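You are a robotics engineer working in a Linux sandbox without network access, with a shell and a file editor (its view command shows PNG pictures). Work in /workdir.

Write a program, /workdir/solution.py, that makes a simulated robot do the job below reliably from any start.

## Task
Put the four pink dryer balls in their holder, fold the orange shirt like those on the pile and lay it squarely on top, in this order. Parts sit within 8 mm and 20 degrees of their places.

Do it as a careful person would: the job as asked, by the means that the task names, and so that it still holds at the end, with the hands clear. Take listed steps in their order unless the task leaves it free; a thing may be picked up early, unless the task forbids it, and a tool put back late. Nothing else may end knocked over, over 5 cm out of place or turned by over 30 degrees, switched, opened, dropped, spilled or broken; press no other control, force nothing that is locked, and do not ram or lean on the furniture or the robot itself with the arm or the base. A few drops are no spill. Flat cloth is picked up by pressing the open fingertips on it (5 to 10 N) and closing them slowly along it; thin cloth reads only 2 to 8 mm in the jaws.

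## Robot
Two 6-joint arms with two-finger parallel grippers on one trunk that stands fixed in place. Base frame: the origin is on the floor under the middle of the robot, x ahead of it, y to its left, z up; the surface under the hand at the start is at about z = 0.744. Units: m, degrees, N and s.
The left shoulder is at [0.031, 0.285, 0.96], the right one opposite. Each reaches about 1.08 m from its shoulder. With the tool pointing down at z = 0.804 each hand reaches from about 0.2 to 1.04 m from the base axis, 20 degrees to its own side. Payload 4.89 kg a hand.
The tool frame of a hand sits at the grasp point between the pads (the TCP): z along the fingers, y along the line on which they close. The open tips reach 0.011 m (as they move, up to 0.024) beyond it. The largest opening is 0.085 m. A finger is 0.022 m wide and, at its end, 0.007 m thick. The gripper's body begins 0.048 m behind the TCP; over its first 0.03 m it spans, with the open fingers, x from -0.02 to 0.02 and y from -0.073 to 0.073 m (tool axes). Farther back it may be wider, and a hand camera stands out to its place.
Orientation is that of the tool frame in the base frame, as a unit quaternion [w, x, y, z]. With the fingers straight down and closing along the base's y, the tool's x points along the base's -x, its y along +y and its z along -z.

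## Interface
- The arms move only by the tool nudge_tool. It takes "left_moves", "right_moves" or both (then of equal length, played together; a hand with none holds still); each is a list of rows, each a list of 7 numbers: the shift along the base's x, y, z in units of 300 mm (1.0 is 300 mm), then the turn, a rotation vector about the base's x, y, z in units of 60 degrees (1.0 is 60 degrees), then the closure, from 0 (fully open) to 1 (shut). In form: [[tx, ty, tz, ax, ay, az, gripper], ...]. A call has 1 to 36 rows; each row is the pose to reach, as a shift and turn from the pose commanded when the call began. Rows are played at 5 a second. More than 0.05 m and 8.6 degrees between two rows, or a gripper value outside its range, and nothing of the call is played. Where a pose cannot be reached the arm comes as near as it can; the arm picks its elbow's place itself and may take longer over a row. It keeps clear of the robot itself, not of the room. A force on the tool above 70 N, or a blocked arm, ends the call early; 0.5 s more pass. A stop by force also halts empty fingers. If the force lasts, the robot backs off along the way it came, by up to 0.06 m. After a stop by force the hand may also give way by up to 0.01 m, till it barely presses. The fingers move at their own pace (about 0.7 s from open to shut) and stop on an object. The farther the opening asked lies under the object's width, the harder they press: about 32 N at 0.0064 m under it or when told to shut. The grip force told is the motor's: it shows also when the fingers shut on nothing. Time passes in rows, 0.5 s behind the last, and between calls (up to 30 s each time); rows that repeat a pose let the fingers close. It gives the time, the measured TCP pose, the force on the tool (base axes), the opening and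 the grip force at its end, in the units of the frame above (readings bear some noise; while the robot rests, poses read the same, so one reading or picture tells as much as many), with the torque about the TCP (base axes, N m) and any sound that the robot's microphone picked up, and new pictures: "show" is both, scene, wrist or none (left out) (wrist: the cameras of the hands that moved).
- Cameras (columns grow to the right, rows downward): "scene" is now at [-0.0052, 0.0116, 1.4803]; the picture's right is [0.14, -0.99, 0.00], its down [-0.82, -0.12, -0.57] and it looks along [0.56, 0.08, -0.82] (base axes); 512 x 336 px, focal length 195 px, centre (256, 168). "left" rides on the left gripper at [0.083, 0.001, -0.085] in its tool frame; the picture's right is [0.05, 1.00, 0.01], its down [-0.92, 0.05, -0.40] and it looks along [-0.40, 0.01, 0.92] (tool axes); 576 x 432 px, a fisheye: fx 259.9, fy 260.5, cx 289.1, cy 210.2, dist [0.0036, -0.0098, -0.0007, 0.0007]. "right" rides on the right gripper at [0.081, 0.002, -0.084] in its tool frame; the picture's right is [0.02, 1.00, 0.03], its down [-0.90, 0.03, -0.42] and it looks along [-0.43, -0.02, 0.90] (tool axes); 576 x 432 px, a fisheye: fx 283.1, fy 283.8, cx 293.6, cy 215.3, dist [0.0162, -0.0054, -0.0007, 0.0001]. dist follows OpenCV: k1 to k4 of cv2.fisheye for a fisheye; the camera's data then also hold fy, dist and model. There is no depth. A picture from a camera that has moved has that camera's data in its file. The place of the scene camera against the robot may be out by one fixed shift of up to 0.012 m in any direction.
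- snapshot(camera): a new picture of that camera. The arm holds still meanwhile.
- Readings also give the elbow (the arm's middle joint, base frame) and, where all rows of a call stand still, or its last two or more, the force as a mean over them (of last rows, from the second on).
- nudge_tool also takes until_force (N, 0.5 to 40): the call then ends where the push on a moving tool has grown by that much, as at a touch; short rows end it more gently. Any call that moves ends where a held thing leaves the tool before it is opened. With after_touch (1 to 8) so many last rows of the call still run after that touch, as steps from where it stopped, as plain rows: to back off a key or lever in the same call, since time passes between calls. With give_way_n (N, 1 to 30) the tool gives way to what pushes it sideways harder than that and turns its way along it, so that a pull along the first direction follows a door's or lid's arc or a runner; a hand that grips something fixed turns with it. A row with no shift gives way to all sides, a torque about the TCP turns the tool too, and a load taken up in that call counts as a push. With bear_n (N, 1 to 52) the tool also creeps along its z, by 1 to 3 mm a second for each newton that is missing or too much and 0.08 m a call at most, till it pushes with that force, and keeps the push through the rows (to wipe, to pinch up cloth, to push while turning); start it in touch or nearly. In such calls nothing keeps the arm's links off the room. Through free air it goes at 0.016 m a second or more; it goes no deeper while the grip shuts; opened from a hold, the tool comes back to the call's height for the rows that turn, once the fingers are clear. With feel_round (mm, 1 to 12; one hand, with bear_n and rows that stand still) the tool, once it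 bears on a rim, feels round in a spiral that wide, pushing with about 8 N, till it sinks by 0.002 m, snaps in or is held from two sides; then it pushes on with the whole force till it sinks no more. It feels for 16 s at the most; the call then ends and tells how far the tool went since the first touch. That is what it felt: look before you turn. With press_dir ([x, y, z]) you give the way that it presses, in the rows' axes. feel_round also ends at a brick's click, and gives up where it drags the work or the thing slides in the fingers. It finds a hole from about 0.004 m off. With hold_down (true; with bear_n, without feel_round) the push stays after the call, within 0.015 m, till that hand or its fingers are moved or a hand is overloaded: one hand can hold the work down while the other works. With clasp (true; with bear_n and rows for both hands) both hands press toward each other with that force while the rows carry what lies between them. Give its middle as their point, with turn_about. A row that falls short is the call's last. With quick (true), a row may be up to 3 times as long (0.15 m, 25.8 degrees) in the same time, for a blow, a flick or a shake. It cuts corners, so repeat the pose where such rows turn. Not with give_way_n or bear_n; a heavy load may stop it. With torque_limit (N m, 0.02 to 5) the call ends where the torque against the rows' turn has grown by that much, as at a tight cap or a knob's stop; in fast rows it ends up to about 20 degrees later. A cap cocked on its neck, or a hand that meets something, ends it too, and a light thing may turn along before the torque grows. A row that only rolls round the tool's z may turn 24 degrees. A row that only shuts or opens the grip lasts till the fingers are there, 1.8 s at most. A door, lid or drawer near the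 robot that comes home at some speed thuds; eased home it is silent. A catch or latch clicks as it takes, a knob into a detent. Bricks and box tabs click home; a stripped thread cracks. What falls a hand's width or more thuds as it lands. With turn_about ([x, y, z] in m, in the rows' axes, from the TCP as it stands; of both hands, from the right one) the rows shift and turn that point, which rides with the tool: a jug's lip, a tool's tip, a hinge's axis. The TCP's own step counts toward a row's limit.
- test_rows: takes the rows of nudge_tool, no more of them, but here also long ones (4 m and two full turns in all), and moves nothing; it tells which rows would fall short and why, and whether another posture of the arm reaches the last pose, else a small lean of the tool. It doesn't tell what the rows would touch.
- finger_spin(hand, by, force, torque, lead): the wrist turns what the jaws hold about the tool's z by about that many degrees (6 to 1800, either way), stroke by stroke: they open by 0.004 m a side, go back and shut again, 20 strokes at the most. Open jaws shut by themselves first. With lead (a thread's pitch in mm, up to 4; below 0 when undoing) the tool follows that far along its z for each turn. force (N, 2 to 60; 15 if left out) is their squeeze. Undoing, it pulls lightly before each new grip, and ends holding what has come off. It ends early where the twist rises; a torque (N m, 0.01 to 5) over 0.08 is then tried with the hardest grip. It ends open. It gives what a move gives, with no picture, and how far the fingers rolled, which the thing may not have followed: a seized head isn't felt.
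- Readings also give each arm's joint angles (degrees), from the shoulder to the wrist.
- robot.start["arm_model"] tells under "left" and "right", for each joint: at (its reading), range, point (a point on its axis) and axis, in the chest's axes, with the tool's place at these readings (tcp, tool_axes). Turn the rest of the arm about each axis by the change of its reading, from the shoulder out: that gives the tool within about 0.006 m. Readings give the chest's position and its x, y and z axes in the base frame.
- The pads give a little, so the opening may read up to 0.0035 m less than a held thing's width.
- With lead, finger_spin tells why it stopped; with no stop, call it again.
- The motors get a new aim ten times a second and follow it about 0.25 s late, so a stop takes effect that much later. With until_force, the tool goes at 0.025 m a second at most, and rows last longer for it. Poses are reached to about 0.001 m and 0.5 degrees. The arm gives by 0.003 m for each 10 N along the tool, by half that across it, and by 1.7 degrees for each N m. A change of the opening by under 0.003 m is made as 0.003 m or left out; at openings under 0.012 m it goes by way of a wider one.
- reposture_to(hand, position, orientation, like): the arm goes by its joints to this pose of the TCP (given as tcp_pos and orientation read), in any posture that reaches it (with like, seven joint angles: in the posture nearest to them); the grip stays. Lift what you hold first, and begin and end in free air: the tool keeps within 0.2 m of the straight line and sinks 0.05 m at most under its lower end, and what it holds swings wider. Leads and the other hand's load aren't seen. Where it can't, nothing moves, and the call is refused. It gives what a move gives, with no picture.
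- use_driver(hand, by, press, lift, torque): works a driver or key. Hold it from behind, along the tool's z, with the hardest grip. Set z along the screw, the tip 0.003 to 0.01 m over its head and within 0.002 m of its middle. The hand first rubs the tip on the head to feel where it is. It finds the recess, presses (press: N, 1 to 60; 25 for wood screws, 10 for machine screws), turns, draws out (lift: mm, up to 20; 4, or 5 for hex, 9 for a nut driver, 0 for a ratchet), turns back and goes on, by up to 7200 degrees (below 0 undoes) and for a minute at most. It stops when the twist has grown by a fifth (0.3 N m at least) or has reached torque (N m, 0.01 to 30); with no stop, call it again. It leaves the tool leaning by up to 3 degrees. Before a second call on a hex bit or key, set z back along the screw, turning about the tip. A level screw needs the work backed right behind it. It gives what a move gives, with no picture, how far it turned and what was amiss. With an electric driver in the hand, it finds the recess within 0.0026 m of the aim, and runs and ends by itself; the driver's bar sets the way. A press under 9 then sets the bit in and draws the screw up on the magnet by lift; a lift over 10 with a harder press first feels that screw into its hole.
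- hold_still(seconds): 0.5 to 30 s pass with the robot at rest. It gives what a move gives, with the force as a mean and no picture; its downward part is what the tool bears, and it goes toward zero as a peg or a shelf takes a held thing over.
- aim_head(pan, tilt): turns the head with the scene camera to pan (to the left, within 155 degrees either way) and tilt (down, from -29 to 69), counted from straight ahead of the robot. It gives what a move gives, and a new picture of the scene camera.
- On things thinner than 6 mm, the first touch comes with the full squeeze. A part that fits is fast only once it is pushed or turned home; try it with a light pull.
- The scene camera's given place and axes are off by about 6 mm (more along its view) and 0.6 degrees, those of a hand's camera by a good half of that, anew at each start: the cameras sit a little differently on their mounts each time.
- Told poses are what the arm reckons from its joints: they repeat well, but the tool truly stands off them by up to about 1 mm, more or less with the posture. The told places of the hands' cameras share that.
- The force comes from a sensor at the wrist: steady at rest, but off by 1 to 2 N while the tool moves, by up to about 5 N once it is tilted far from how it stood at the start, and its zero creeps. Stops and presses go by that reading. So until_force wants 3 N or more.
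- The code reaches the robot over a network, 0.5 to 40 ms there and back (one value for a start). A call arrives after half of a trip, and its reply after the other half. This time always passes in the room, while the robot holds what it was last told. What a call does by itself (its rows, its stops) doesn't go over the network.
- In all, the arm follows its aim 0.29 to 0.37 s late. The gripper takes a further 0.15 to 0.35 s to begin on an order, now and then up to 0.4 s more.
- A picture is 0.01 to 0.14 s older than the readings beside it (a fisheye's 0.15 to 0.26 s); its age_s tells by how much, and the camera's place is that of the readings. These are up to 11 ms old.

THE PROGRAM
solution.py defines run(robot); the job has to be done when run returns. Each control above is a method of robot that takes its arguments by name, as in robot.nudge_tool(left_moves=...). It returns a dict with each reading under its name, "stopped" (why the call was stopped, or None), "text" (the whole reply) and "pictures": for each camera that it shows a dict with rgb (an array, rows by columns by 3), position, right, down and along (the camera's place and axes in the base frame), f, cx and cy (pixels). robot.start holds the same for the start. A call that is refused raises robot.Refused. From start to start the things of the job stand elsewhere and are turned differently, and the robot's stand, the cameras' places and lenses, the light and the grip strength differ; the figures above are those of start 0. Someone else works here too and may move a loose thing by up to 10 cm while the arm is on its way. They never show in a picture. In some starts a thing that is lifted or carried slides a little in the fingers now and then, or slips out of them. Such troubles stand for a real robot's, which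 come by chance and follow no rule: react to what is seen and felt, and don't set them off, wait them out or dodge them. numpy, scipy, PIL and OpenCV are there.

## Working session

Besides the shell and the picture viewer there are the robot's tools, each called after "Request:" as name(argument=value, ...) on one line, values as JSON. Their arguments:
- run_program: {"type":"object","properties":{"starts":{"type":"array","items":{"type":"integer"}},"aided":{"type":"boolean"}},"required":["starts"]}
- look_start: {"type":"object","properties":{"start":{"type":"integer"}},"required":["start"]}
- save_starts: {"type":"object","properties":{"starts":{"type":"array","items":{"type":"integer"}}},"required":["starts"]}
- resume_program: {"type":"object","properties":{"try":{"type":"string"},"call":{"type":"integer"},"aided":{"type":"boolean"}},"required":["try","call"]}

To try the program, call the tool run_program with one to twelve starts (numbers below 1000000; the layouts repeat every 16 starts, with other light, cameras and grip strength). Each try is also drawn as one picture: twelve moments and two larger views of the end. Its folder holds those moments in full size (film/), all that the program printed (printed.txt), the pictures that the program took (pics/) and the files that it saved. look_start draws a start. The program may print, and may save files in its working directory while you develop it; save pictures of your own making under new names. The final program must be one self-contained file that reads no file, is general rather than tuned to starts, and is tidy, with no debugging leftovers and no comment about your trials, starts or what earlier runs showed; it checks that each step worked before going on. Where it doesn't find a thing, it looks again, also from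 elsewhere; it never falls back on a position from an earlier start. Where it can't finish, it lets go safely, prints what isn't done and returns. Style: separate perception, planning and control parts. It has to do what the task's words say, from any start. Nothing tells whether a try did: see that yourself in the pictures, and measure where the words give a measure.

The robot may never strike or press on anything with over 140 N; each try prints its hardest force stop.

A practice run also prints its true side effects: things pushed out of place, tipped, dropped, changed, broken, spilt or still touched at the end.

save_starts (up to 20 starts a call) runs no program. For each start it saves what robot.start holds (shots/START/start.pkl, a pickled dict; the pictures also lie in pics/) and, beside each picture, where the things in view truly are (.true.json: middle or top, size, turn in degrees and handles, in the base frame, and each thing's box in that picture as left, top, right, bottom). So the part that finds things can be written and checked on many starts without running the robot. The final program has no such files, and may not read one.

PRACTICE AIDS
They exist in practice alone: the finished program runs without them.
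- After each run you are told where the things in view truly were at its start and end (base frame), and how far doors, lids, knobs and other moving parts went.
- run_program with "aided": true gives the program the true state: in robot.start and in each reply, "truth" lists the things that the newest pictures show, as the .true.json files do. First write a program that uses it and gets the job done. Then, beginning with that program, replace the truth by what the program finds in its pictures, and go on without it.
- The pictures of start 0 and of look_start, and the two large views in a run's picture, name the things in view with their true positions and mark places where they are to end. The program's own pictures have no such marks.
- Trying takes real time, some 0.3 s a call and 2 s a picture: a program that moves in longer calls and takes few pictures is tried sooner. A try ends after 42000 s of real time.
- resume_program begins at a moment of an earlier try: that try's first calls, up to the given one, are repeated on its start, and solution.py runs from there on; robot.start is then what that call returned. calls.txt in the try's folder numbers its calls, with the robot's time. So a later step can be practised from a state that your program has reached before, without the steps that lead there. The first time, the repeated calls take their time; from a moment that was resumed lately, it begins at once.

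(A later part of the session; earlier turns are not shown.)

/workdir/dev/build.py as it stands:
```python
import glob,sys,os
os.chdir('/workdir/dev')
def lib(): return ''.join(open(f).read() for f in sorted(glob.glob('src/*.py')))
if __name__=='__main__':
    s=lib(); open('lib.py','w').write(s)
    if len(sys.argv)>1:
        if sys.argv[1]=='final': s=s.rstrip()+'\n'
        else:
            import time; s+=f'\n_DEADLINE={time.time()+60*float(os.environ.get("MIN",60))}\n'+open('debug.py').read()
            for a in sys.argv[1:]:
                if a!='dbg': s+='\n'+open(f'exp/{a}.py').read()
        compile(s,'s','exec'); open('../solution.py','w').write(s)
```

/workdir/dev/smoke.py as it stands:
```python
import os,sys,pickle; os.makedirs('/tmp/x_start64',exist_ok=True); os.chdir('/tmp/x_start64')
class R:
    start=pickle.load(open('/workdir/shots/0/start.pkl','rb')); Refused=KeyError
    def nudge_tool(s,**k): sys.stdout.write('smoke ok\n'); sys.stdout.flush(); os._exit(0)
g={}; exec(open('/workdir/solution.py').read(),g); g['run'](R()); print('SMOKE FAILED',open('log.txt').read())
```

View /workdir/pics/m.png

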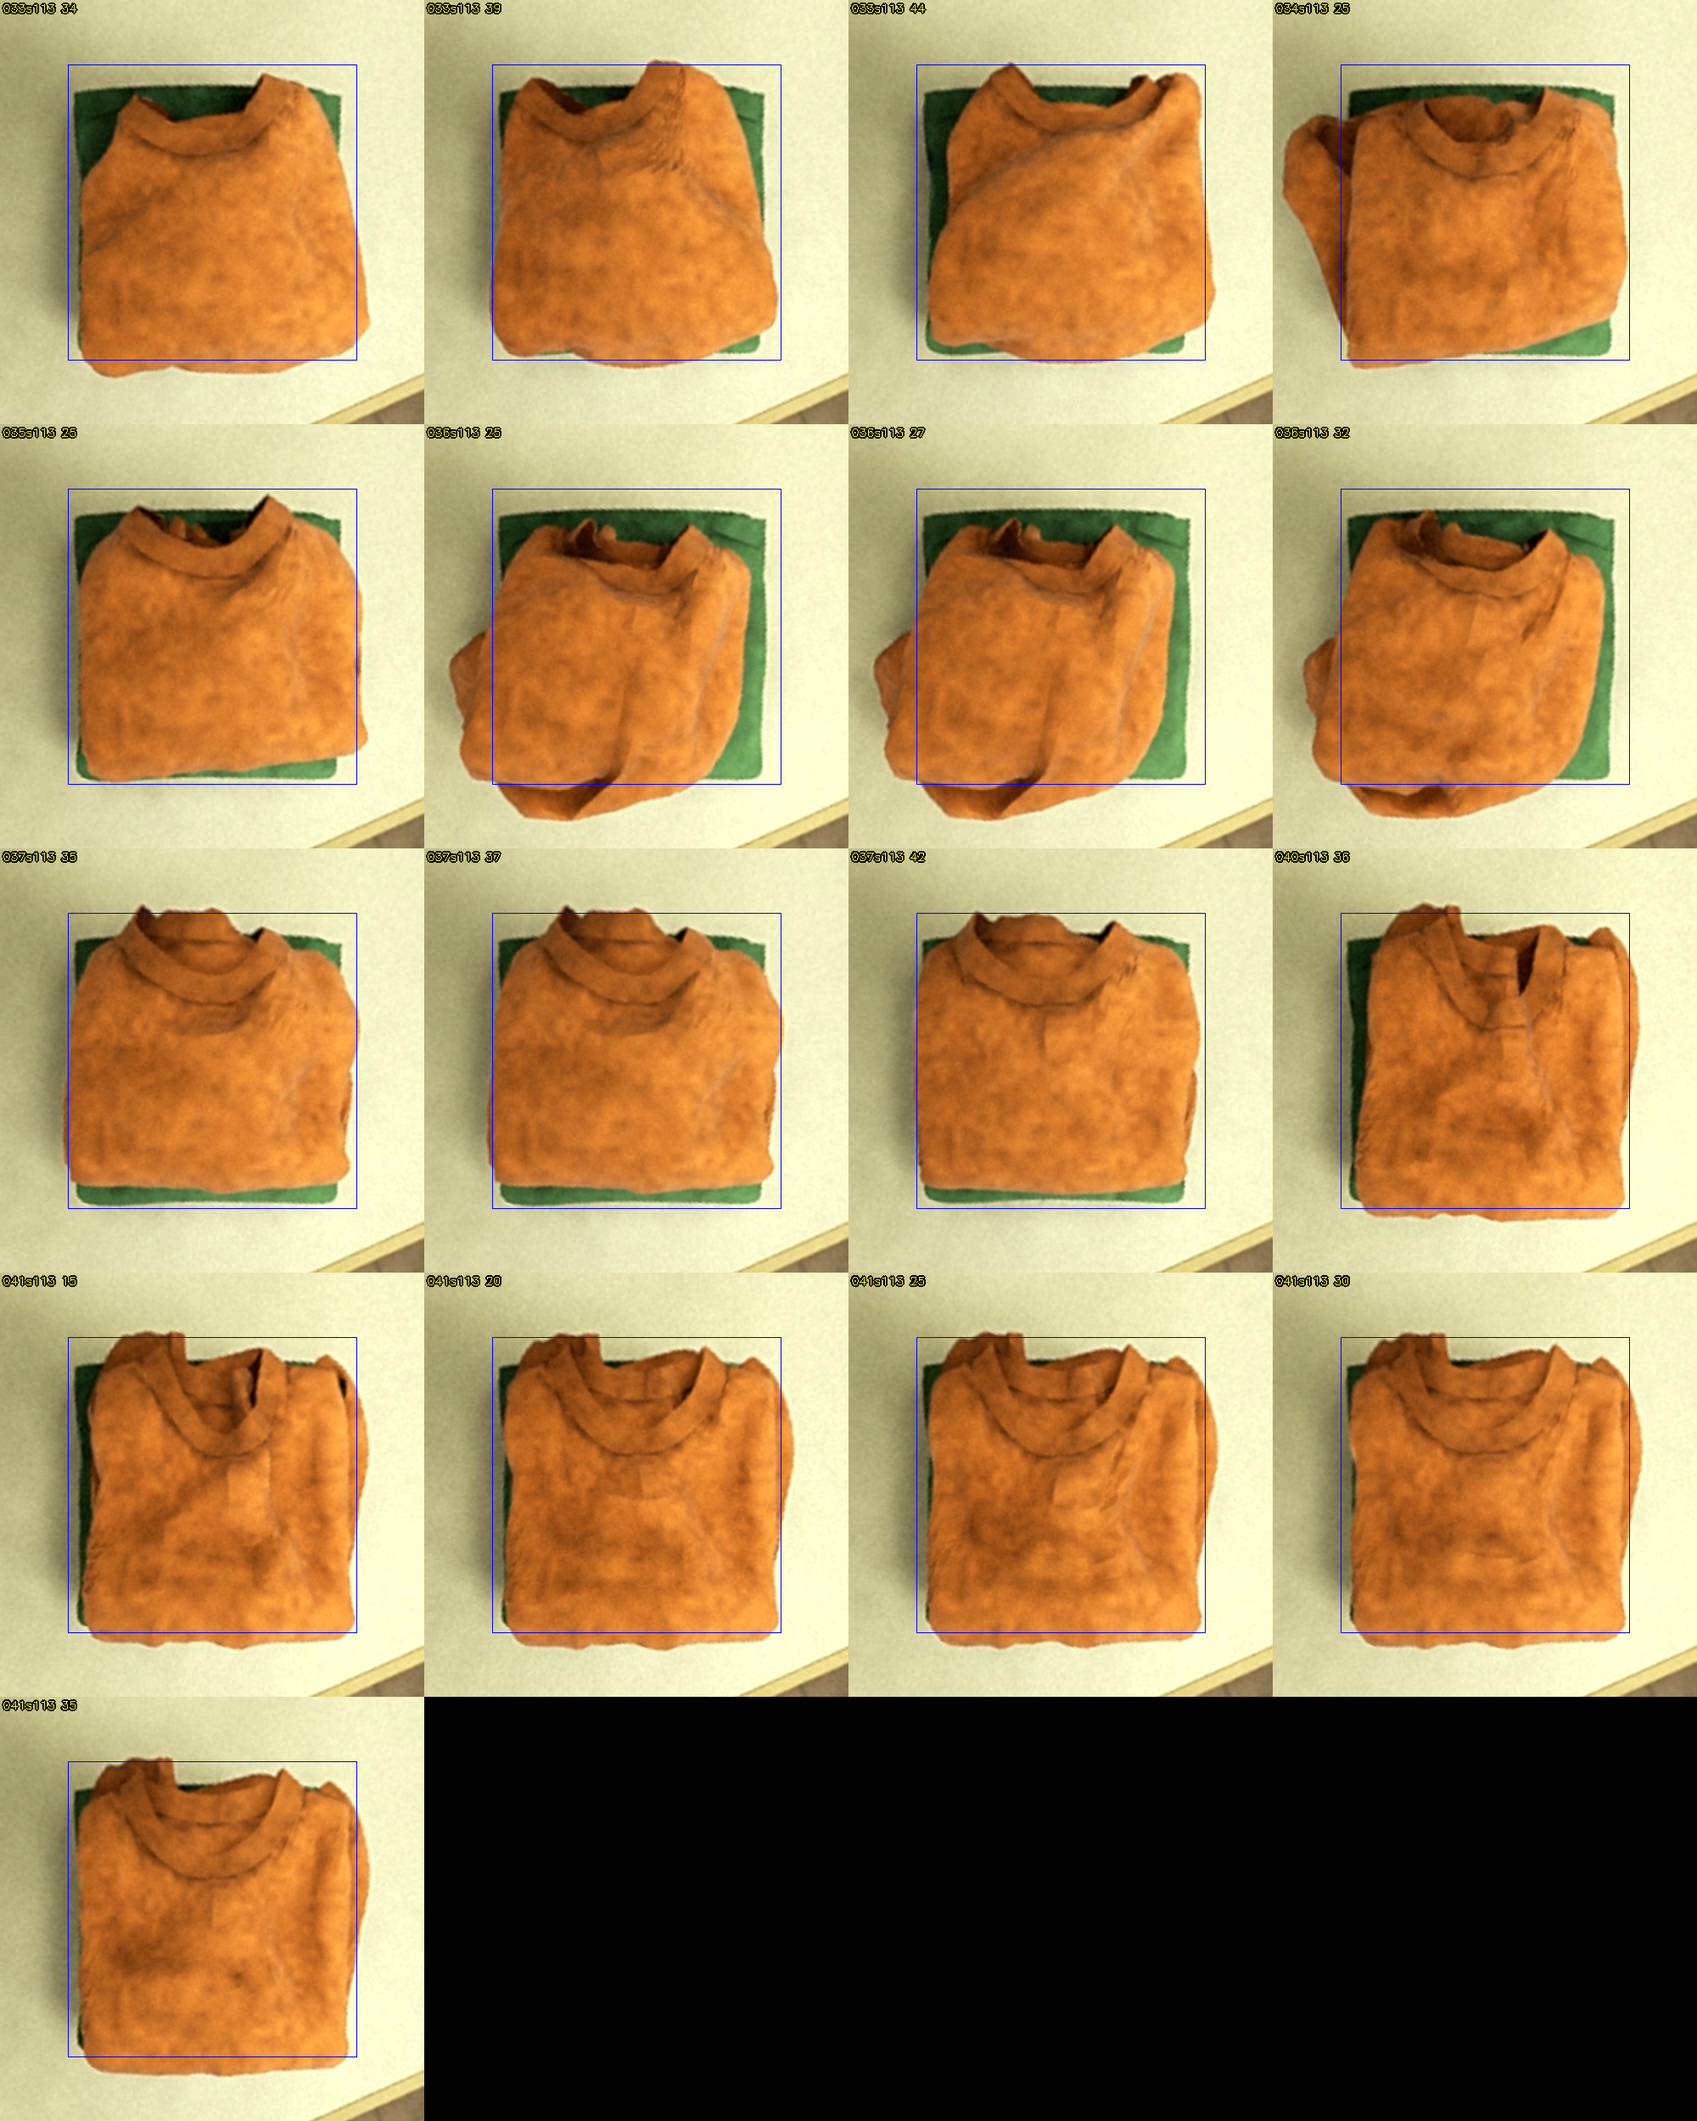

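```bash
cd /workdir/dev; python3 build.py final; python3 lint.py; timeout 280 python3 smoke.py 2>&1 | tail -8; timeout 280 python3 t7.py 1 4 2>&1 | tail -12; tail -5 ../solution.py; wc -l ../solution.py; cp -r src src_042; cp ../solution.py solution_042.py
```

```text
unused const TCP
unused const MORPH_ELLIPSE
unused const COLOR_RGB2HSV
unused const RETR_EXTERNAL
unused const CHAIN_APPROX_NONE
unused const MORPH_BLACKHAT
undefined {'setback', 'reason'}
smoke ok
1
     _carry_by_collar<run {'X': (0.033, 5, 6)}
     _carry_by_collar<run {'X': (0.026, 0, 11)}
4
        print("Done: the balls are in their holder and the folded shirt lies on the pile.")
    except (Stuck, robot.Refused) as reason:
        BallStowing(rig, scene).put_down()
        ClothHandling(rig, scene).put_down()
        print(f"Not done: {' and '.join(undone)} ({reason}).")
2217 ../solution.py
```

Request:
run_program(starts=[353,117,118,119,127,131,132,133,134,135,143,147])

```text
start 353: the program ran to its end; ended at 441 s after 192 calls; force stops 0; side effects: none; picture: runs/042_start353/film.png
truly, at the start (base frame, m): ball holder middle [0.713, -0.719, 0.749], turned 107.0 degrees; dryer ball middle [0.573, -0.56, 0.761], turned -115.0 degrees; dryer ball middle [0.373, -0.556, 0.761], turned 138.0 degrees; dryer ball middle [0.481, -0.599, 0.761], turned -22.0 degrees; dryer ball middle [0.409, -0.36, 0.761], turned -51.0 degrees; orange toddler shirt middle [0.709, -0.17, 0.76], its own corners (two of the hem, then the upper outer ends) [[0.644, -0.11, 0.738], [0.707, -0.07, 0.739], [0.787, -0.132, 0.739], [0.717, -0.237, 0.738]], the middle of its top edge [0.796, -0.181, 0.752], 20% lying open; folded toddler shirt middle [0.274, -0.743, 0.796]; folded toddler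 shirt middle [0.28, -0.741, 0.772]; folded toddler shirt middle [0.271, -0.739, 0.748]
truly, at the end (base frame, m): ball holder middle [0.713, -0.719, 0.749], turned 107.0 degrees; dryer ball middle [0.753, -0.737, 0.765], turned -119.0 degrees; dryer ball middle [0.695, -0.758, 0.765], turned -166.0 degrees; dryer ball middle [0.735, -0.687, 0.765], turned -14.0 degrees; dryer ball middle [0.68, -0.702, 0.765], turned -69.0 degrees; orange toddler shirt middle [0.263, -0.727, 0.818], its own corners (two of the hem, then the upper outer ends) [[0.26, -0.744, 0.806], [0.266, -0.782, 0.818], [0.271, -0.786, 0.83], [0.329, -0.748, 0.819]], the middle of its top edge [0.295, -0.808, 0.827], 21% lying open; dryer sheets box middle [0.601, -1.116, 0.777], turned -94.0 degrees
Done: the balls are in their holder and the folded shirt lies on the pile.

start 117: the program ran to its end; ended at 348 s after 158 calls; force stops 0; side effects: none; picture: runs/042_start117/film.png
truly, at the start (base frame, m): ball holder middle [0.926, -0.492, 0.743], turned -158.0 degrees; dryer ball middle [0.711, -0.198, 0.754], turned -11.0 degrees; dryer ball middle [0.836, -0.13, 0.754], turned 171.0 degrees; dryer ball middle [0.78, -0.228, 0.754], turned 66.0 degrees; dryer ball middle [0.625, -0.197, 0.754], turned -25.0 degrees; orange toddler shirt middle [0.743, 0.158, 0.754], its own corners (two of the hem, then the upper outer ends) [[0.658, 0.182, 0.732], [0.696, 0.246, 0.733], [0.795, 0.227, 0.733], [0.781, 0.102, 0.731]], the middle of its top edge [0.825, 0.188, 0.746], 20% lying open; folded toddler shirt middle [0.66, -0.368, 0.79]; folded toddler shirt middle [0.662, -0.362, 0.766]; folded toddler shirt middle [0.656, -0.368, 0.742]
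truly, at the end (base frame, m): ball holder middle [0.926, -0.492, 0.743], turned -158.0 degrees; dryer ball middle [0.945, -0.455, 0.758], turned -60.0 degrees; dryer ball middle [0.913, -0.527, 0.758], turned 147.0 degrees; dryer ball middle [0.967, -0.507, 0.758], turned 34.0 degrees; dryer ball middle [0.89, -0.472, 0.758], turned -100.0 degrees; orange toddler shirt middle [0.652, -0.356, 0.811], its own corners (two of the hem, then the upper outer ends) [[0.638, -0.292, 0.809], [0.663, -0.404, 0.805], [0.688, -0.389, 0.806], [0.681, -0.375, 0.812]], the middle of its top edge [0.745, -0.369, 0.809], 22% lying open; dryer sheets box middle [1.103, -0.676, 0.771], turned -82.0 degrees; linen water bottle middle [1.006, -0.796, 0.818], turned -128.0 degrees; folded toddler shirt middle [0.661, -0.367, 0.786]; folded toddler shirt middle [0.662, -0.362, 0.763]; folded toddler shirt middle [0.656, -0.367, 0.741]
Done: the balls are in their holder and the folded shirt lies on the pile.

start 118: the program ran to its end; ended at 768 s after 301 calls; force stops 0; side effects: none; picture: runs/042_start118/film.png
truly, at the start (base frame, m): ball holder middle [0.731, -0.235, 0.751], turned -97.0 degrees; dryer ball middle [0.556, -0.114, 0.762], turned 97.0 degrees; dryer ball middle [0.586, -0.024, 0.762], turned 163.0 degrees; dryer ball middle [0.488, -0.012, 0.762], turned -6.0 degrees; dryer ball middle [0.347, -0.155, 0.762], turned -15.0 degrees; orange toddler shirt middle [0.373, 0.31, 0.762], its own corners (two of the hem, then the upper outer ends) [[0.292, 0.274, 0.741], [0.281, 0.348, 0.742], [0.369, 0.397, 0.741], [0.438, 0.29, 0.74]], the middle of its top edge [0.417, 0.385, 0.755], 20% lying open; folded toddler shirt middle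 [0.394, -0.337, 0.799]; folded toddler shirt middle [0.393, -0.331, 0.774]; folded toddler shirt middle [0.39, -0.339, 0.751]
truly, at the end (base frame, m): ball holder middle [0.731, -0.234, 0.751], turned -97.0 degrees; dryer ball middle [0.762, -0.207, 0.766], turned 115.0 degrees; dryer ball middle [0.758, -0.262, 0.766], turned 170.0 degrees; dryer ball middle [0.709, -0.203, 0.766], turned -1.0 degrees; dryer ball middle [0.697, -0.261, 0.767], turned -29.0 degrees; orange toddler shirt middle [0.385, -0.331, 0.822], its own corners (two of the hem, then the upper outer ends) [[0.436, -0.294, 0.823], [0.422, -0.376, 0.82], [0.415, -0.353, 0.831], [0.4, -0.29, 0.826]], the middle of its top edge [0.469, -0.306, 0.814], 21% lying open; dryer sheets box middle [0.907, -0.478, 0.78], turned -105.0 degrees; folded toddler shirt middle [0.394, -0.337, 0.797]; folded toddler shirt middle [0.393, -0.331, 0.774]; folded toddler shirt middle [0.39, -0.339, 0.75]
Beginning again with the shirt: the folded shirt is not square.
Beginning again with the shirt: no cuff came to hang lowest.
Done: the balls are in their holder and the folded shirt lies on the pile.

start 119: the program ran to its end; ended at 351 s after 166 calls; force stops 0; side effects: none; picture: runs/042_start119/film.png
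truly, at the start (base frame, m): ball holder middle [0.724, -0.264, 0.756], turned -169.0 degrees; dryer ball middle [0.691, -0.062, 0.767], turned -5.0 degrees; dryer ball middle [0.638, 0.041, 0.767], turned 153.0 degrees; dryer ball middle [0.571, -0.085, 0.767], turned -133.0 degrees; dryer ball middle [0.392, -0.091, 0.767], turned 54.0 degrees; orange toddler shirt middle [0.468, 0.377, 0.766], its own corners (two of the hem, then the upper outer ends) [[0.398, 0.323, 0.745], [0.369, 0.392, 0.746], [0.444, 0.46, 0.745], [0.536, 0.373, 0.744]], the middle of its top edge [0.493, 0.461, 0.758], 20% lying open; folded toddler shirt middle [0.517, -0.346, 0.803]; folded toddler shirt middle [0.523, -0.343, 0.778]; folded toddler shirt middle [0.514, -0.342, 0.755]
truly, at the end (base frame, m): ball holder middle [0.724, -0.264, 0.756], turned -169.0 degrees; dryer ball middle [0.744, -0.227, 0.771], turned -41.0 degrees; dryer ball middle [0.688, -0.244, 0.771], turned 96.0 degrees; dryer ball middle [0.757, -0.289, 0.771], turned 179.0 degrees; dryer ball middle [0.699, -0.296, 0.771], turned -4.0 degrees; orange toddler shirt middle [0.507, -0.336, 0.825], its own corners (two of the hem, then the upper outer ends) [[0.55, -0.297, 0.828], [0.499, -0.398, 0.824], [0.528, -0.395, 0.827], [0.554, -0.351, 0.817]], the middle of its top edge [0.565, -0.412, 0.827], 22% lying open; folded toddler shirt middle [0.517, -0.346, 0.8]; folded toddler shirt middle [0.523, -0.343, 0.777]; folded toddler shirt middle [0.514, -0.342, 0.754]; dryer sheets box middle [1.073, -0.391, 0.788], turned -130.0 degrees; linen water bottle middle [1.096, -0.543, 0.839], turned -82.0 degrees
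Done: the balls are in their holder and the folded shirt lies on the pile.

start 127: the program ran to its end; ended at 388 s after 173 calls; force stops 0; side effects: none; picture: runs/042_start127/film.png
truly, at the start (base frame, m): ball holder middle [0.976, -0.068, 0.751], turned -109.0 degrees; dryer ball middle [0.911, 0.183, 0.763], turned -149.0 degrees; dryer ball middle [0.774, 0.227, 0.763], turned -154.0 degrees; dryer ball middle [0.806, 0.098, 0.763], turned -76.0 degrees; dryer ball middle [0.643, 0.293, 0.763], turned 5.0 degrees; orange toddler shirt middle [0.621, 0.543, 0.76], its own corners (two of the hem, then the upper outer ends) [[0.536, 0.52, 0.739], [0.535, 0.595, 0.74], [0.63, 0.629, 0.739], [0.682, 0.514, 0.738]], the middle of its top edge [0.677, 0.611, 0.753], 20% lying open; folded toddler shirt middle [0.643, -0.087, 0.797]; folded toddler shirt middle [0.648, -0.083, 0.772]; folded toddler shirt middle [0.64, -0.084, 0.749]
truly, at the end (base frame, m): ball holder middle [0.976, -0.067, 0.751], turned -109.0 degrees; dryer ball middle [0.992, -0.103, 0.768], turned -153.0 degrees; dryer ball middle [0.953, -0.022, 0.768], turned -167.0 degrees; dryer ball middle [1.014, -0.051, 0.768], turned -85.0 degrees; dryer ball middle [0.94, -0.085, 0.768], turned -24.0 degrees; orange toddler shirt middle [0.633, -0.078, 0.819], its own corners (two of the hem, then the upper outer ends) [[0.677, -0.069, 0.811], [0.631, -0.092, 0.812], [0.648, -0.113, 0.82], [0.656, -0.074, 0.82]], the middle of its top edge [0.709, -0.131, 0.817], 20% lying open; dryer sheets box middle [1.15, -0.219, 0.782], turned -86.0 degrees; folded toddler shirt middle [0.643, -0.088, 0.795]; folded toddler shirt middle [0.648, -0.083, 0.772]; folded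 toddler shirt middle [0.64, -0.084, 0.749]; linen water bottle middle [1.111, -0.377, 0.827], turned -113.0 degrees
Done: the balls are in their holder and the folded shirt lies on the pile.

start 131: the program ran to its end; ended at 541 s after 236 calls; force stops 0; side effects: none; picture: runs/042_start131/film.png
truly, at the start (base frame, m): ball holder middle [0.83, -0.195, 0.745], turned 117.0 degrees; dryer ball middle [0.606, 0.072, 0.757], turned 41.0 degrees; dryer ball middle [0.518, 0.143, 0.757], turned -152.0 degrees; dryer ball middle [0.754, -0.04, 0.757], turned 53.0 degrees; dryer ball middle [0.46, -0.062, 0.757], turned -132.0 degrees; orange toddler shirt middle [0.44, 0.441, 0.755], its own corners (two of the hem, then the upper outer ends) [[0.357, 0.41, 0.734], [0.349, 0.484, 0.735], [0.441, 0.528, 0.734], [0.503, 0.418, 0.733]], the middle of its top edge [0.488, 0.514, 0.747], 20% lying open; folded toddler shirt middle [0.558, -0.23, 0.792]; folded toddler shirt middle [0.564, -0.228, 0.767]; folded toddler shirt middle [0.555, -0.226, 0.744]
truly, at the end (base frame, m): ball holder middle [0.83, -0.194, 0.745], turned 117.0 degrees; dryer ball middle [0.838, -0.152, 0.762], turned 7.0 degrees; dryer ball middle [0.795, -0.18, 0.762], turned 147.0 degrees; dryer ball middle [0.866, -0.206, 0.761], turned 17.0 degrees; dryer ball middle [0.812, -0.231, 0.761], turned -141.0 degrees; orange toddler shirt middle [0.546, -0.215, 0.813], its own corners (two of the hem, then the upper outer ends) [[0.547, -0.247, 0.802], [0.561, -0.246, 0.808], [0.54, -0.279, 0.816], [0.587, -0.235, 0.81]], the middle of its top edge [0.594, -0.291, 0.81], 21% lying open; dryer sheets box middle [1.073, -0.281, 0.771], turned -123.0 degrees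; linen water bottle middle [1.044, -0.436, 0.824], turned -127.0 degrees; folded toddler shirt middle [0.558, -0.23, 0.788]; folded toddler shirt middle [0.564, -0.228, 0.766]; folded toddler shirt middle [0.555, -0.226, 0.743]
Beginning again with the shirt: the hem does not lie free.
Beginning again with the shirt: the hem does not lie free.
Done: the balls are in their holder and the folded shirt lies on the pile.

start 132: the program ran to its end; ended at 368 s after 163 calls; force stops 0; side effects: none; picture: runs/042_start132/film.png
truly, at the start (base frame, m): ball holder middle [0.969, -0.306, 0.761], turned -117.0 degrees; dryer ball middle [0.683, -0.09, 0.773], turned -77.0 degrees; dryer ball middle [0.778, -0.166, 0.773], turned -97.0 degrees; dryer ball middle [0.918, -0.033, 0.773], turned 178.0 degrees; dryer ball middle [0.773, -0.071, 0.773], turned -17.0 degrees; orange toddler shirt middle [0.711, 0.249, 0.771], its own corners (two of the hem, then the upper outer ends) [[0.622, 0.24, 0.75], [0.634, 0.314, 0.751], [0.733, 0.333, 0.751], [0.766, 0.21, 0.749]], the middle of its top edge [0.776, 0.307, 0.764], 20% lying open; folded toddler shirt middle [0.669, -0.382, 0.808]; folded toddler shirt middle [0.674, -0.379, 0.783]; folded toddler shirt middle [0.666, -0.378, 0.76]
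truly, at the end (base frame, m): ball holder middle [0.968, -0.306, 0.761], turned -117.0 degrees; dryer ball middle [0.926, -0.323, 0.777], turned -79.0 degrees; dryer ball middle [1.007, -0.293, 0.777], turned -49.0 degrees; dryer ball middle [0.978, -0.349, 0.777], turned 177.0 degrees; dryer ball middle [0.953, -0.264, 0.778], turned -24.0 degrees; orange toddler shirt middle [0.668, -0.379, 0.828], its own corners (two of the hem, then the upper outer ends) [[0.714, -0.383, 0.831], [0.648, -0.401, 0.82], [0.654, -0.417, 0.831], [0.699, -0.391, 0.834]], the middle of its top edge [0.711, -0.451, 0.832], 19% lying open; dryer sheets box middle [1.19, -0.48, 0.791], turned -101.0 degrees; linen water bottle middle [1.157, -0.606, 0.832], turned -36.0 degrees; folded toddler shirt middle [0.669, -0.383, 0.804]; folded toddler shirt middle [0.674, -0.379, 0.782]; folded toddler shirt middle [0.666, -0.378, 0.759]
Done: the balls are in their holder and the folded shirt lies on the pile.

start 133: the program ran to its end; ended at 359 s after 158 calls; force stops 0; side effects: none; picture: runs/042_start133/film.png
truly, at the start (base frame, m): ball holder middle [0.926, -0.492, 0.743], turned -158.0 degrees; dryer ball middle [0.711, -0.198, 0.754], turned -11.0 degrees; dryer ball middle [0.836, -0.13, 0.754], turned 171.0 degrees; dryer ball middle [0.78, -0.228, 0.754], turned 66.0 degrees; dryer ball middle [0.625, -0.197, 0.754], turned -25.0 degrees; orange toddler shirt middle [0.743, 0.158, 0.754], its own corners (two of the hem, then the upper outer ends) [[0.658, 0.182, 0.732], [0.696, 0.246, 0.733], [0.795, 0.227, 0.733], [0.781, 0.102, 0.731]], the middle of its top edge [0.825, 0.188, 0.746], 20% lying open; folded toddler shirt middle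 [0.66, -0.368, 0.79]; folded toddler shirt middle [0.662, -0.362, 0.766]; folded toddler shirt middle [0.656, -0.368, 0.742]
truly, at the end (base frame, m): ball holder middle [0.926, -0.491, 0.743], turned -158.0 degrees; dryer ball middle [0.937, -0.454, 0.758], turned -71.0 degrees; dryer ball middle [0.913, -0.526, 0.758], turned 149.0 degrees; dryer ball middle [0.964, -0.503, 0.758], turned 32.0 degrees; dryer ball middle [0.891, -0.471, 0.759], turned -98.0 degrees; orange toddler shirt middle [0.651, -0.36, 0.811], its own corners (two of the hem, then the upper outer ends) [[0.699, -0.33, 0.804], [0.637, -0.413, 0.807], [0.664, -0.388, 0.802], [0.712, -0.345, 0.81]], the middle of its top edge [0.735, -0.391, 0.809], 21% lying open; dryer sheets box middle [1.103, -0.676, 0.771], turned -82.0 degrees; linen water bottle middle [1.006, -0.796, 0.818], turned -128.0 degrees; folded toddler shirt middle [0.661, -0.368, 0.786]; folded toddler shirt middle [0.662, -0.362, 0.764]; folded toddler shirt middle [0.656, -0.367, 0.741]
Done: the balls are in their holder and the folded shirt lies on the pile.

start 134: the program ran to its end; ended at 401 s after 169 calls; force stops 0; side effects: none; picture: runs/042_start134/film.png
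truly, at the start (base frame, m): ball holder middle [0.731, -0.235, 0.751], turned -97.0 degrees; dryer ball middle [0.556, -0.114, 0.762], turned 97.0 degrees; dryer ball middle [0.586, -0.024, 0.762], turned 163.0 degrees; dryer ball middle [0.488, -0.012, 0.762], turned -6.0 degrees; dryer ball middle [0.347, -0.155, 0.762], turned -15.0 degrees; orange toddler shirt middle [0.373, 0.31, 0.762], its own corners (two of the hem, then the upper outer ends) [[0.292, 0.274, 0.741], [0.281, 0.348, 0.742], [0.369, 0.397, 0.741], [0.438, 0.29, 0.74]], the middle of its top edge [0.417, 0.385, 0.755], 20% lying open; folded toddler shirt middle [0.394, -0.337, 0.799]; folded toddler shirt middle [0.393, -0.331, 0.774]; folded toddler shirt middle [0.39, -0.339, 0.751]
truly, at the end (base frame, m): ball holder middle [0.731, -0.235, 0.751], turned -97.0 degrees; dryer ball middle [0.76, -0.214, 0.766], turned 82.0 degrees; dryer ball middle [0.756, -0.263, 0.766], turned 171.0 degrees; dryer ball middle [0.711, -0.203, 0.767], turned 1.0 degrees; dryer ball middle [0.704, -0.263, 0.766], turned -20.0 degrees; orange toddler shirt middle [0.392, -0.331, 0.82], its own corners (two of the hem, then the upper outer ends) [[0.458, -0.303, 0.814], [0.44, -0.363, 0.814], [0.417, -0.354, 0.824], [0.416, -0.313, 0.822]], the middle of its top edge [0.469, -0.288, 0.825], 22% lying open; dryer sheets box middle [0.907, -0.478, 0.78], turned -105.0 degrees; folded toddler shirt middle [0.395, -0.337, 0.796]; folded toddler shirt middle [0.393, -0.331, 0.773]; folded toddler shirt middle [0.39, -0.339, 0.75]
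Done: the balls are in their holder and the folded shirt lies on the pile.

start 135: the program ran to its end; ended at 356 s after 162 calls; force stops 0; side effects: none; picture: runs/042_start135/film.png
truly, at the start (base frame, m): ball holder middle [0.724, -0.264, 0.756], turned -169.0 degrees; dryer ball middle [0.691, -0.062, 0.767], turned -5.0 degrees; dryer ball middle [0.638, 0.041, 0.767], turned 153.0 degrees; dryer ball middle [0.571, -0.085, 0.767], turned -133.0 degrees; dryer ball middle [0.392, -0.091, 0.767], turned 54.0 degrees; orange toddler shirt middle [0.468, 0.377, 0.766], its own corners (two of the hem, then the upper outer ends) [[0.398, 0.323, 0.745], [0.369, 0.392, 0.746], [0.444, 0.46, 0.745], [0.536, 0.373, 0.744]], the middle of its top edge [0.493, 0.461, 0.758], 20% lying open; folded toddler shirt middle [0.517, -0.346, 0.803]; folded toddler shirt middle [0.523, -0.343, 0.778]; folded toddler shirt middle [0.514, -0.342, 0.755]
truly, at the end (base frame, m): ball holder middle [0.724, -0.264, 0.756], turned -169.0 degrees; dryer ball middle [0.745, -0.229, 0.771], turned -42.0 degrees; dryer ball middle [0.69, -0.244, 0.772], turned 93.0 degrees; dryer ball middle [0.759, -0.29, 0.771], turned 176.0 degrees; dryer ball middle [0.703, -0.297, 0.771], turned -8.0 degrees; orange toddler shirt middle [0.505, -0.335, 0.825], its own corners (two of the hem, then the upper outer ends) [[0.561, -0.352, 0.822], [0.461, -0.354, 0.828], [0.48, -0.372, 0.827], [0.543, -0.353, 0.824]], the middle of its top edge [0.558, -0.413, 0.827], 22% lying open; folded toddler shirt middle [0.517, -0.346, 0.8]; folded toddler shirt middle [0.523, -0.343, 0.777]; folded toddler shirt middle [0.514, -0.342, 0.754]; dryer sheets box middle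 [1.073, -0.391, 0.788], turned -130.0 degrees; linen water bottle middle [1.096, -0.543, 0.839], turned -82.0 degrees
Done: the balls are in their holder and the folded shirt lies on the pile.

start 143: the program ran to its end; ended at 486 s after 195 calls; force stops 0; side effects: none; picture: runs/042_start143/film.png
truly, at the start (base frame, m): ball holder middle [0.976, -0.068, 0.751], turned -109.0 degrees; dryer ball middle [0.911, 0.183, 0.763], turned -149.0 degrees; dryer ball middle [0.774, 0.227, 0.763], turned -154.0 degrees; dryer ball middle [0.806, 0.098, 0.763], turned -76.0 degrees; dryer ball middle [0.643, 0.293, 0.763], turned 5.0 degrees; orange toddler shirt middle [0.621, 0.543, 0.76], its own corners (two of the hem, then the upper outer ends) [[0.536, 0.52, 0.739], [0.535, 0.595, 0.74], [0.63, 0.629, 0.739], [0.682, 0.514, 0.738]], the middle of its top edge [0.677, 0.611, 0.753], 20% lying open; folded toddler shirt middle [0.643, -0.087, 0.797]; folded toddler shirt middle [0.648, -0.083, 0.772]; folded toddler shirt middle [0.64, -0.084, 0.749]
truly, at the end (base frame, m): ball holder middle [0.976, -0.068, 0.751], turned -109.0 degrees; dryer ball middle [0.992, -0.109, 0.768], turned -170.0 degrees; dryer ball middle [0.957, -0.025, 0.768], turned -163.0 degrees; dryer ball middle [1.018, -0.047, 0.768], turned -82.0 degrees; dryer ball middle [0.94, -0.086, 0.768], turned -25.0 degrees; orange toddler shirt middle [0.639, -0.08, 0.818], its own corners (two of the hem, then the upper outer ends) [[0.677, -0.105, 0.808], [0.651, -0.091, 0.815], [0.646, -0.141, 0.812], [0.664, -0.108, 0.828]], the middle of its top edge [0.712, -0.127, 0.819], 22% lying open; dryer sheets box middle [1.15, -0.219, 0.782], turned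 -86.0 degrees; folded toddler shirt middle [0.644, -0.087, 0.793]; linen water bottle middle [1.111, -0.377, 0.827], turned -113.0 degrees; folded toddler shirt middle [0.648, -0.083, 0.77]; folded toddler shirt middle [0.64, -0.084, 0.748]
Beginning again with the shirt: the shirt does not lie flat.
Done: the balls are in their holder and the folded shirt lies on the pile.

start 147: the program ran to its end; ended at 352 s after 158 calls; force stops 0; side effects: none; picture: runs/042_start147/film.png
truly, at the start (base frame, m): ball holder middle [0.83, -0.195, 0.745], turned 117.0 degrees; dryer ball middle [0.606, 0.072, 0.757], turned 41.0 degrees; dryer ball middle [0.518, 0.143, 0.757], turned -152.0 degrees; dryer ball middle [0.754, -0.04, 0.757], turned 53.0 degrees; dryer ball middle [0.46, -0.062, 0.757], turned -132.0 degrees; orange toddler shirt middle [0.44, 0.441, 0.755], its own corners (two of the hem, then the upper outer ends) [[0.357, 0.41, 0.734], [0.349, 0.484, 0.735], [0.441, 0.528, 0.734], [0.503, 0.418, 0.733]], the middle of its top edge [0.488, 0.514, 0.747], 20% lying open; folded toddler shirt middle [0.558, -0.23, 0.792]; folded toddler shirt middle [0.564, -0.228, 0.767]; folded toddler shirt middle [0.555, -0.226, 0.744]
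truly, at the end (base frame, m): ball holder middle [0.83, -0.195, 0.745], turned 117.0 degrees; dryer ball middle [0.844, -0.157, 0.761], turned 7.0 degrees; dryer ball middle [0.788, -0.179, 0.761], turned 154.0 degrees; dryer ball middle [0.867, -0.207, 0.761], turned 18.0 degrees; dryer ball middle [0.812, -0.233, 0.761], turned -139.0 degrees; orange toddler shirt middle [0.548, -0.227, 0.813], its own corners (two of the hem, then the upper outer ends) [[0.597, -0.259, 0.818], [0.542, -0.266, 0.81], [0.526, -0.269, 0.815], [0.576, -0.239, 0.821]], the middle of its top edge [0.592, -0.299, 0.814], 20% lying open; dryer sheets box middle [1.073, -0.281, 0.771], turned -123.0 degrees; linen water bottle middle [1.044, -0.436, 0.824], turned -127.0 degrees; folded toddler shirt middle [0.558, -0.23, 0.788]; folded toddler shirt middle [0.564, -0.228, 0.765]; folded toddler shirt middle [0.555, -0.226, 0.743]
Done: the balls are in their holder and the folded shirt lies on the pile.
```

```bash
cd /workdir/dev; python3 judge.py 042
```

```text
117 pile [171. 174.] shirt [162. 165.] off [ 1. 12.] yaw 1 overhang R,fold,L,collar [ -3. -16.  -2.  12.] stick 5 neck 0.87 u=-17
     same camera: off [5. 6.] yaw -0 overhang [-6. -8.  4.  6.]
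     corners short [ 3.  6. 13.  4.] of pile corners [-3. 13. 22.  8.] dent 10
118 pile [172. 174.] shirt [173. 164.] off [6. 7.] yaw 3 overhang R,fold,L,collar [ -2. -10.  10.  11.] stick 8 neck 0.95 u=-5
     same camera: off [7. 5.] yaw 0 overhang [ -3. -11.  10.   6.]
     corners short [11.  9.  9.  7.] of pile corners [ 8. -6.  7. 14.] dent 9
119 pile [171. 174.] shirt [176. 174.] off [-9.  4.] yaw 3 overhang R,fold,L,collar [14. -3. -2.  9.] stick 7 neck 0.80 u=-11
     same camera: off [-3.  1.] yaw 1 overhang [ 5. -3.  1.  4.]
     corners short [8. 9. 5. 8.] of pile corners [ 6. 10.  3.  2.] dent 8
127 pile [171. 175.] shirt [164. 168.] off [-3.  1.] yaw 3 overhang R,fold,L,collar [ 1. -3. -4.  6.] stick 10 neck 0.89 u=-18
     same camera: off [-0. -0.] yaw 1 overhang [-3. -3. -2.  3.]
     corners short [12.  7. 10.  7.] of pile corners [15. 11. 14. 12.] dent 10
131 pile [171. 175.] shirt [177. 170.] off [-4. -4.] yaw 4 overhang R,fold,L,collar [9. 6. 4. 1.] stick 5 neck 0.86 u=-13
     same camera: off [-3. -2.] yaw 2 overhang [ 7.  0.  2. -2.]
     corners short [ 8. 10. 11. 13.] of pile corners [11. 11.  6. 12.] dent 11
132 pile [171. 174.] shirt [165. 160.] off [-14.  10.] yaw -7 overhang R,fold,L,collar [ 13. -10. -12.   7.] stick 8 neck 0.85 u=-13
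     same camera: off [-4.  7.] yaw -8 overhang [ 3. -7. -1.  4.]
     corners short [17. 10.  7. 16.] of pile corners [20. 32. 18. 12.] dent 14
133 pile [171. 174.] shirt [172. 171.] off [3. 8.] yaw 2 overhang R,fold,L,collar [-1. -9.  7. 11.] stick 4 neck 0.94 u=12
     same camera: off [4. 6.] yaw 1 overhang [-1. -7.  5.  6.]
     corners short [ 6.  9.  6. 11.] of pile corners [-1. 12. 10. 10.] dent 10
134 pile [172. 174.] shirt [171. 167.] off [-9. 12.] yaw -2 overhang R,fold,L,collar [ 11. -13.  -7.  10.] stick 4 neck 0.87 u=-19
     same camera: off [-0. 11.] yaw -5 overhang [  6. -10.   5.  12.]
     corners short [10. 11. 17.  6.] of pile corners [-0. 19. 24.  2.] dent 12
135 pile [171. 174.] shirt [165. 172.] off [-10.  -1.] yaw 3 overhang R,fold,L,collar [  9.   2. -11.   1.] stick 3 neck 0.98 u=1
     same camera: off [-3. -0.] yaw 1 overhang [ 2.  1. -5.  2.]
     corners short [ 1.  5. 11.  0.] of pile corners [ 4. 10.  6. -4.] dent 9
143 pile [171. 175.] shirt [163. 177.] off [-6.  8.] yaw 2 overhang R,fold,L,collar [ 2. -7. -6. 12.] stick 2 neck 0.90 u=-10
     same camera: off [0. 7.] yaw 0 overhang [-3. -6. -2.  9.]
     corners short [-0.  7. 11.  2.] of pile corners [-1. 11. 16.  3.] dent 8
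147 pile [171. 175.] shirt [169. 163.] off [-13.   3.] yaw 1 overhang R,fold,L,collar [ 16.  -7. -12.   7.] stick 13 neck 0.89 u=-9
     same camera: off [-8.  3.] yaw -1 overhang [ 10.  -9. -10.   4.]
     corners short [ 5.  4.  9. 14.] of pile corners [15. 16. 10. 11.] dent 11
353 pile [171. 175.] shirt [172. 160.] off [-5.  1.] yaw 5 overhang R,fold,L,collar [11. -5. -2.  1.] stick 7 neck 0.92 u=15
     same camera: off [ 1. -6.] yaw 3 overhang [ 5.  1.  5. -5.]
     corners short [19.  7.  4. 14.] of pile corners [26. 11.  7. 13.] dent 14
```

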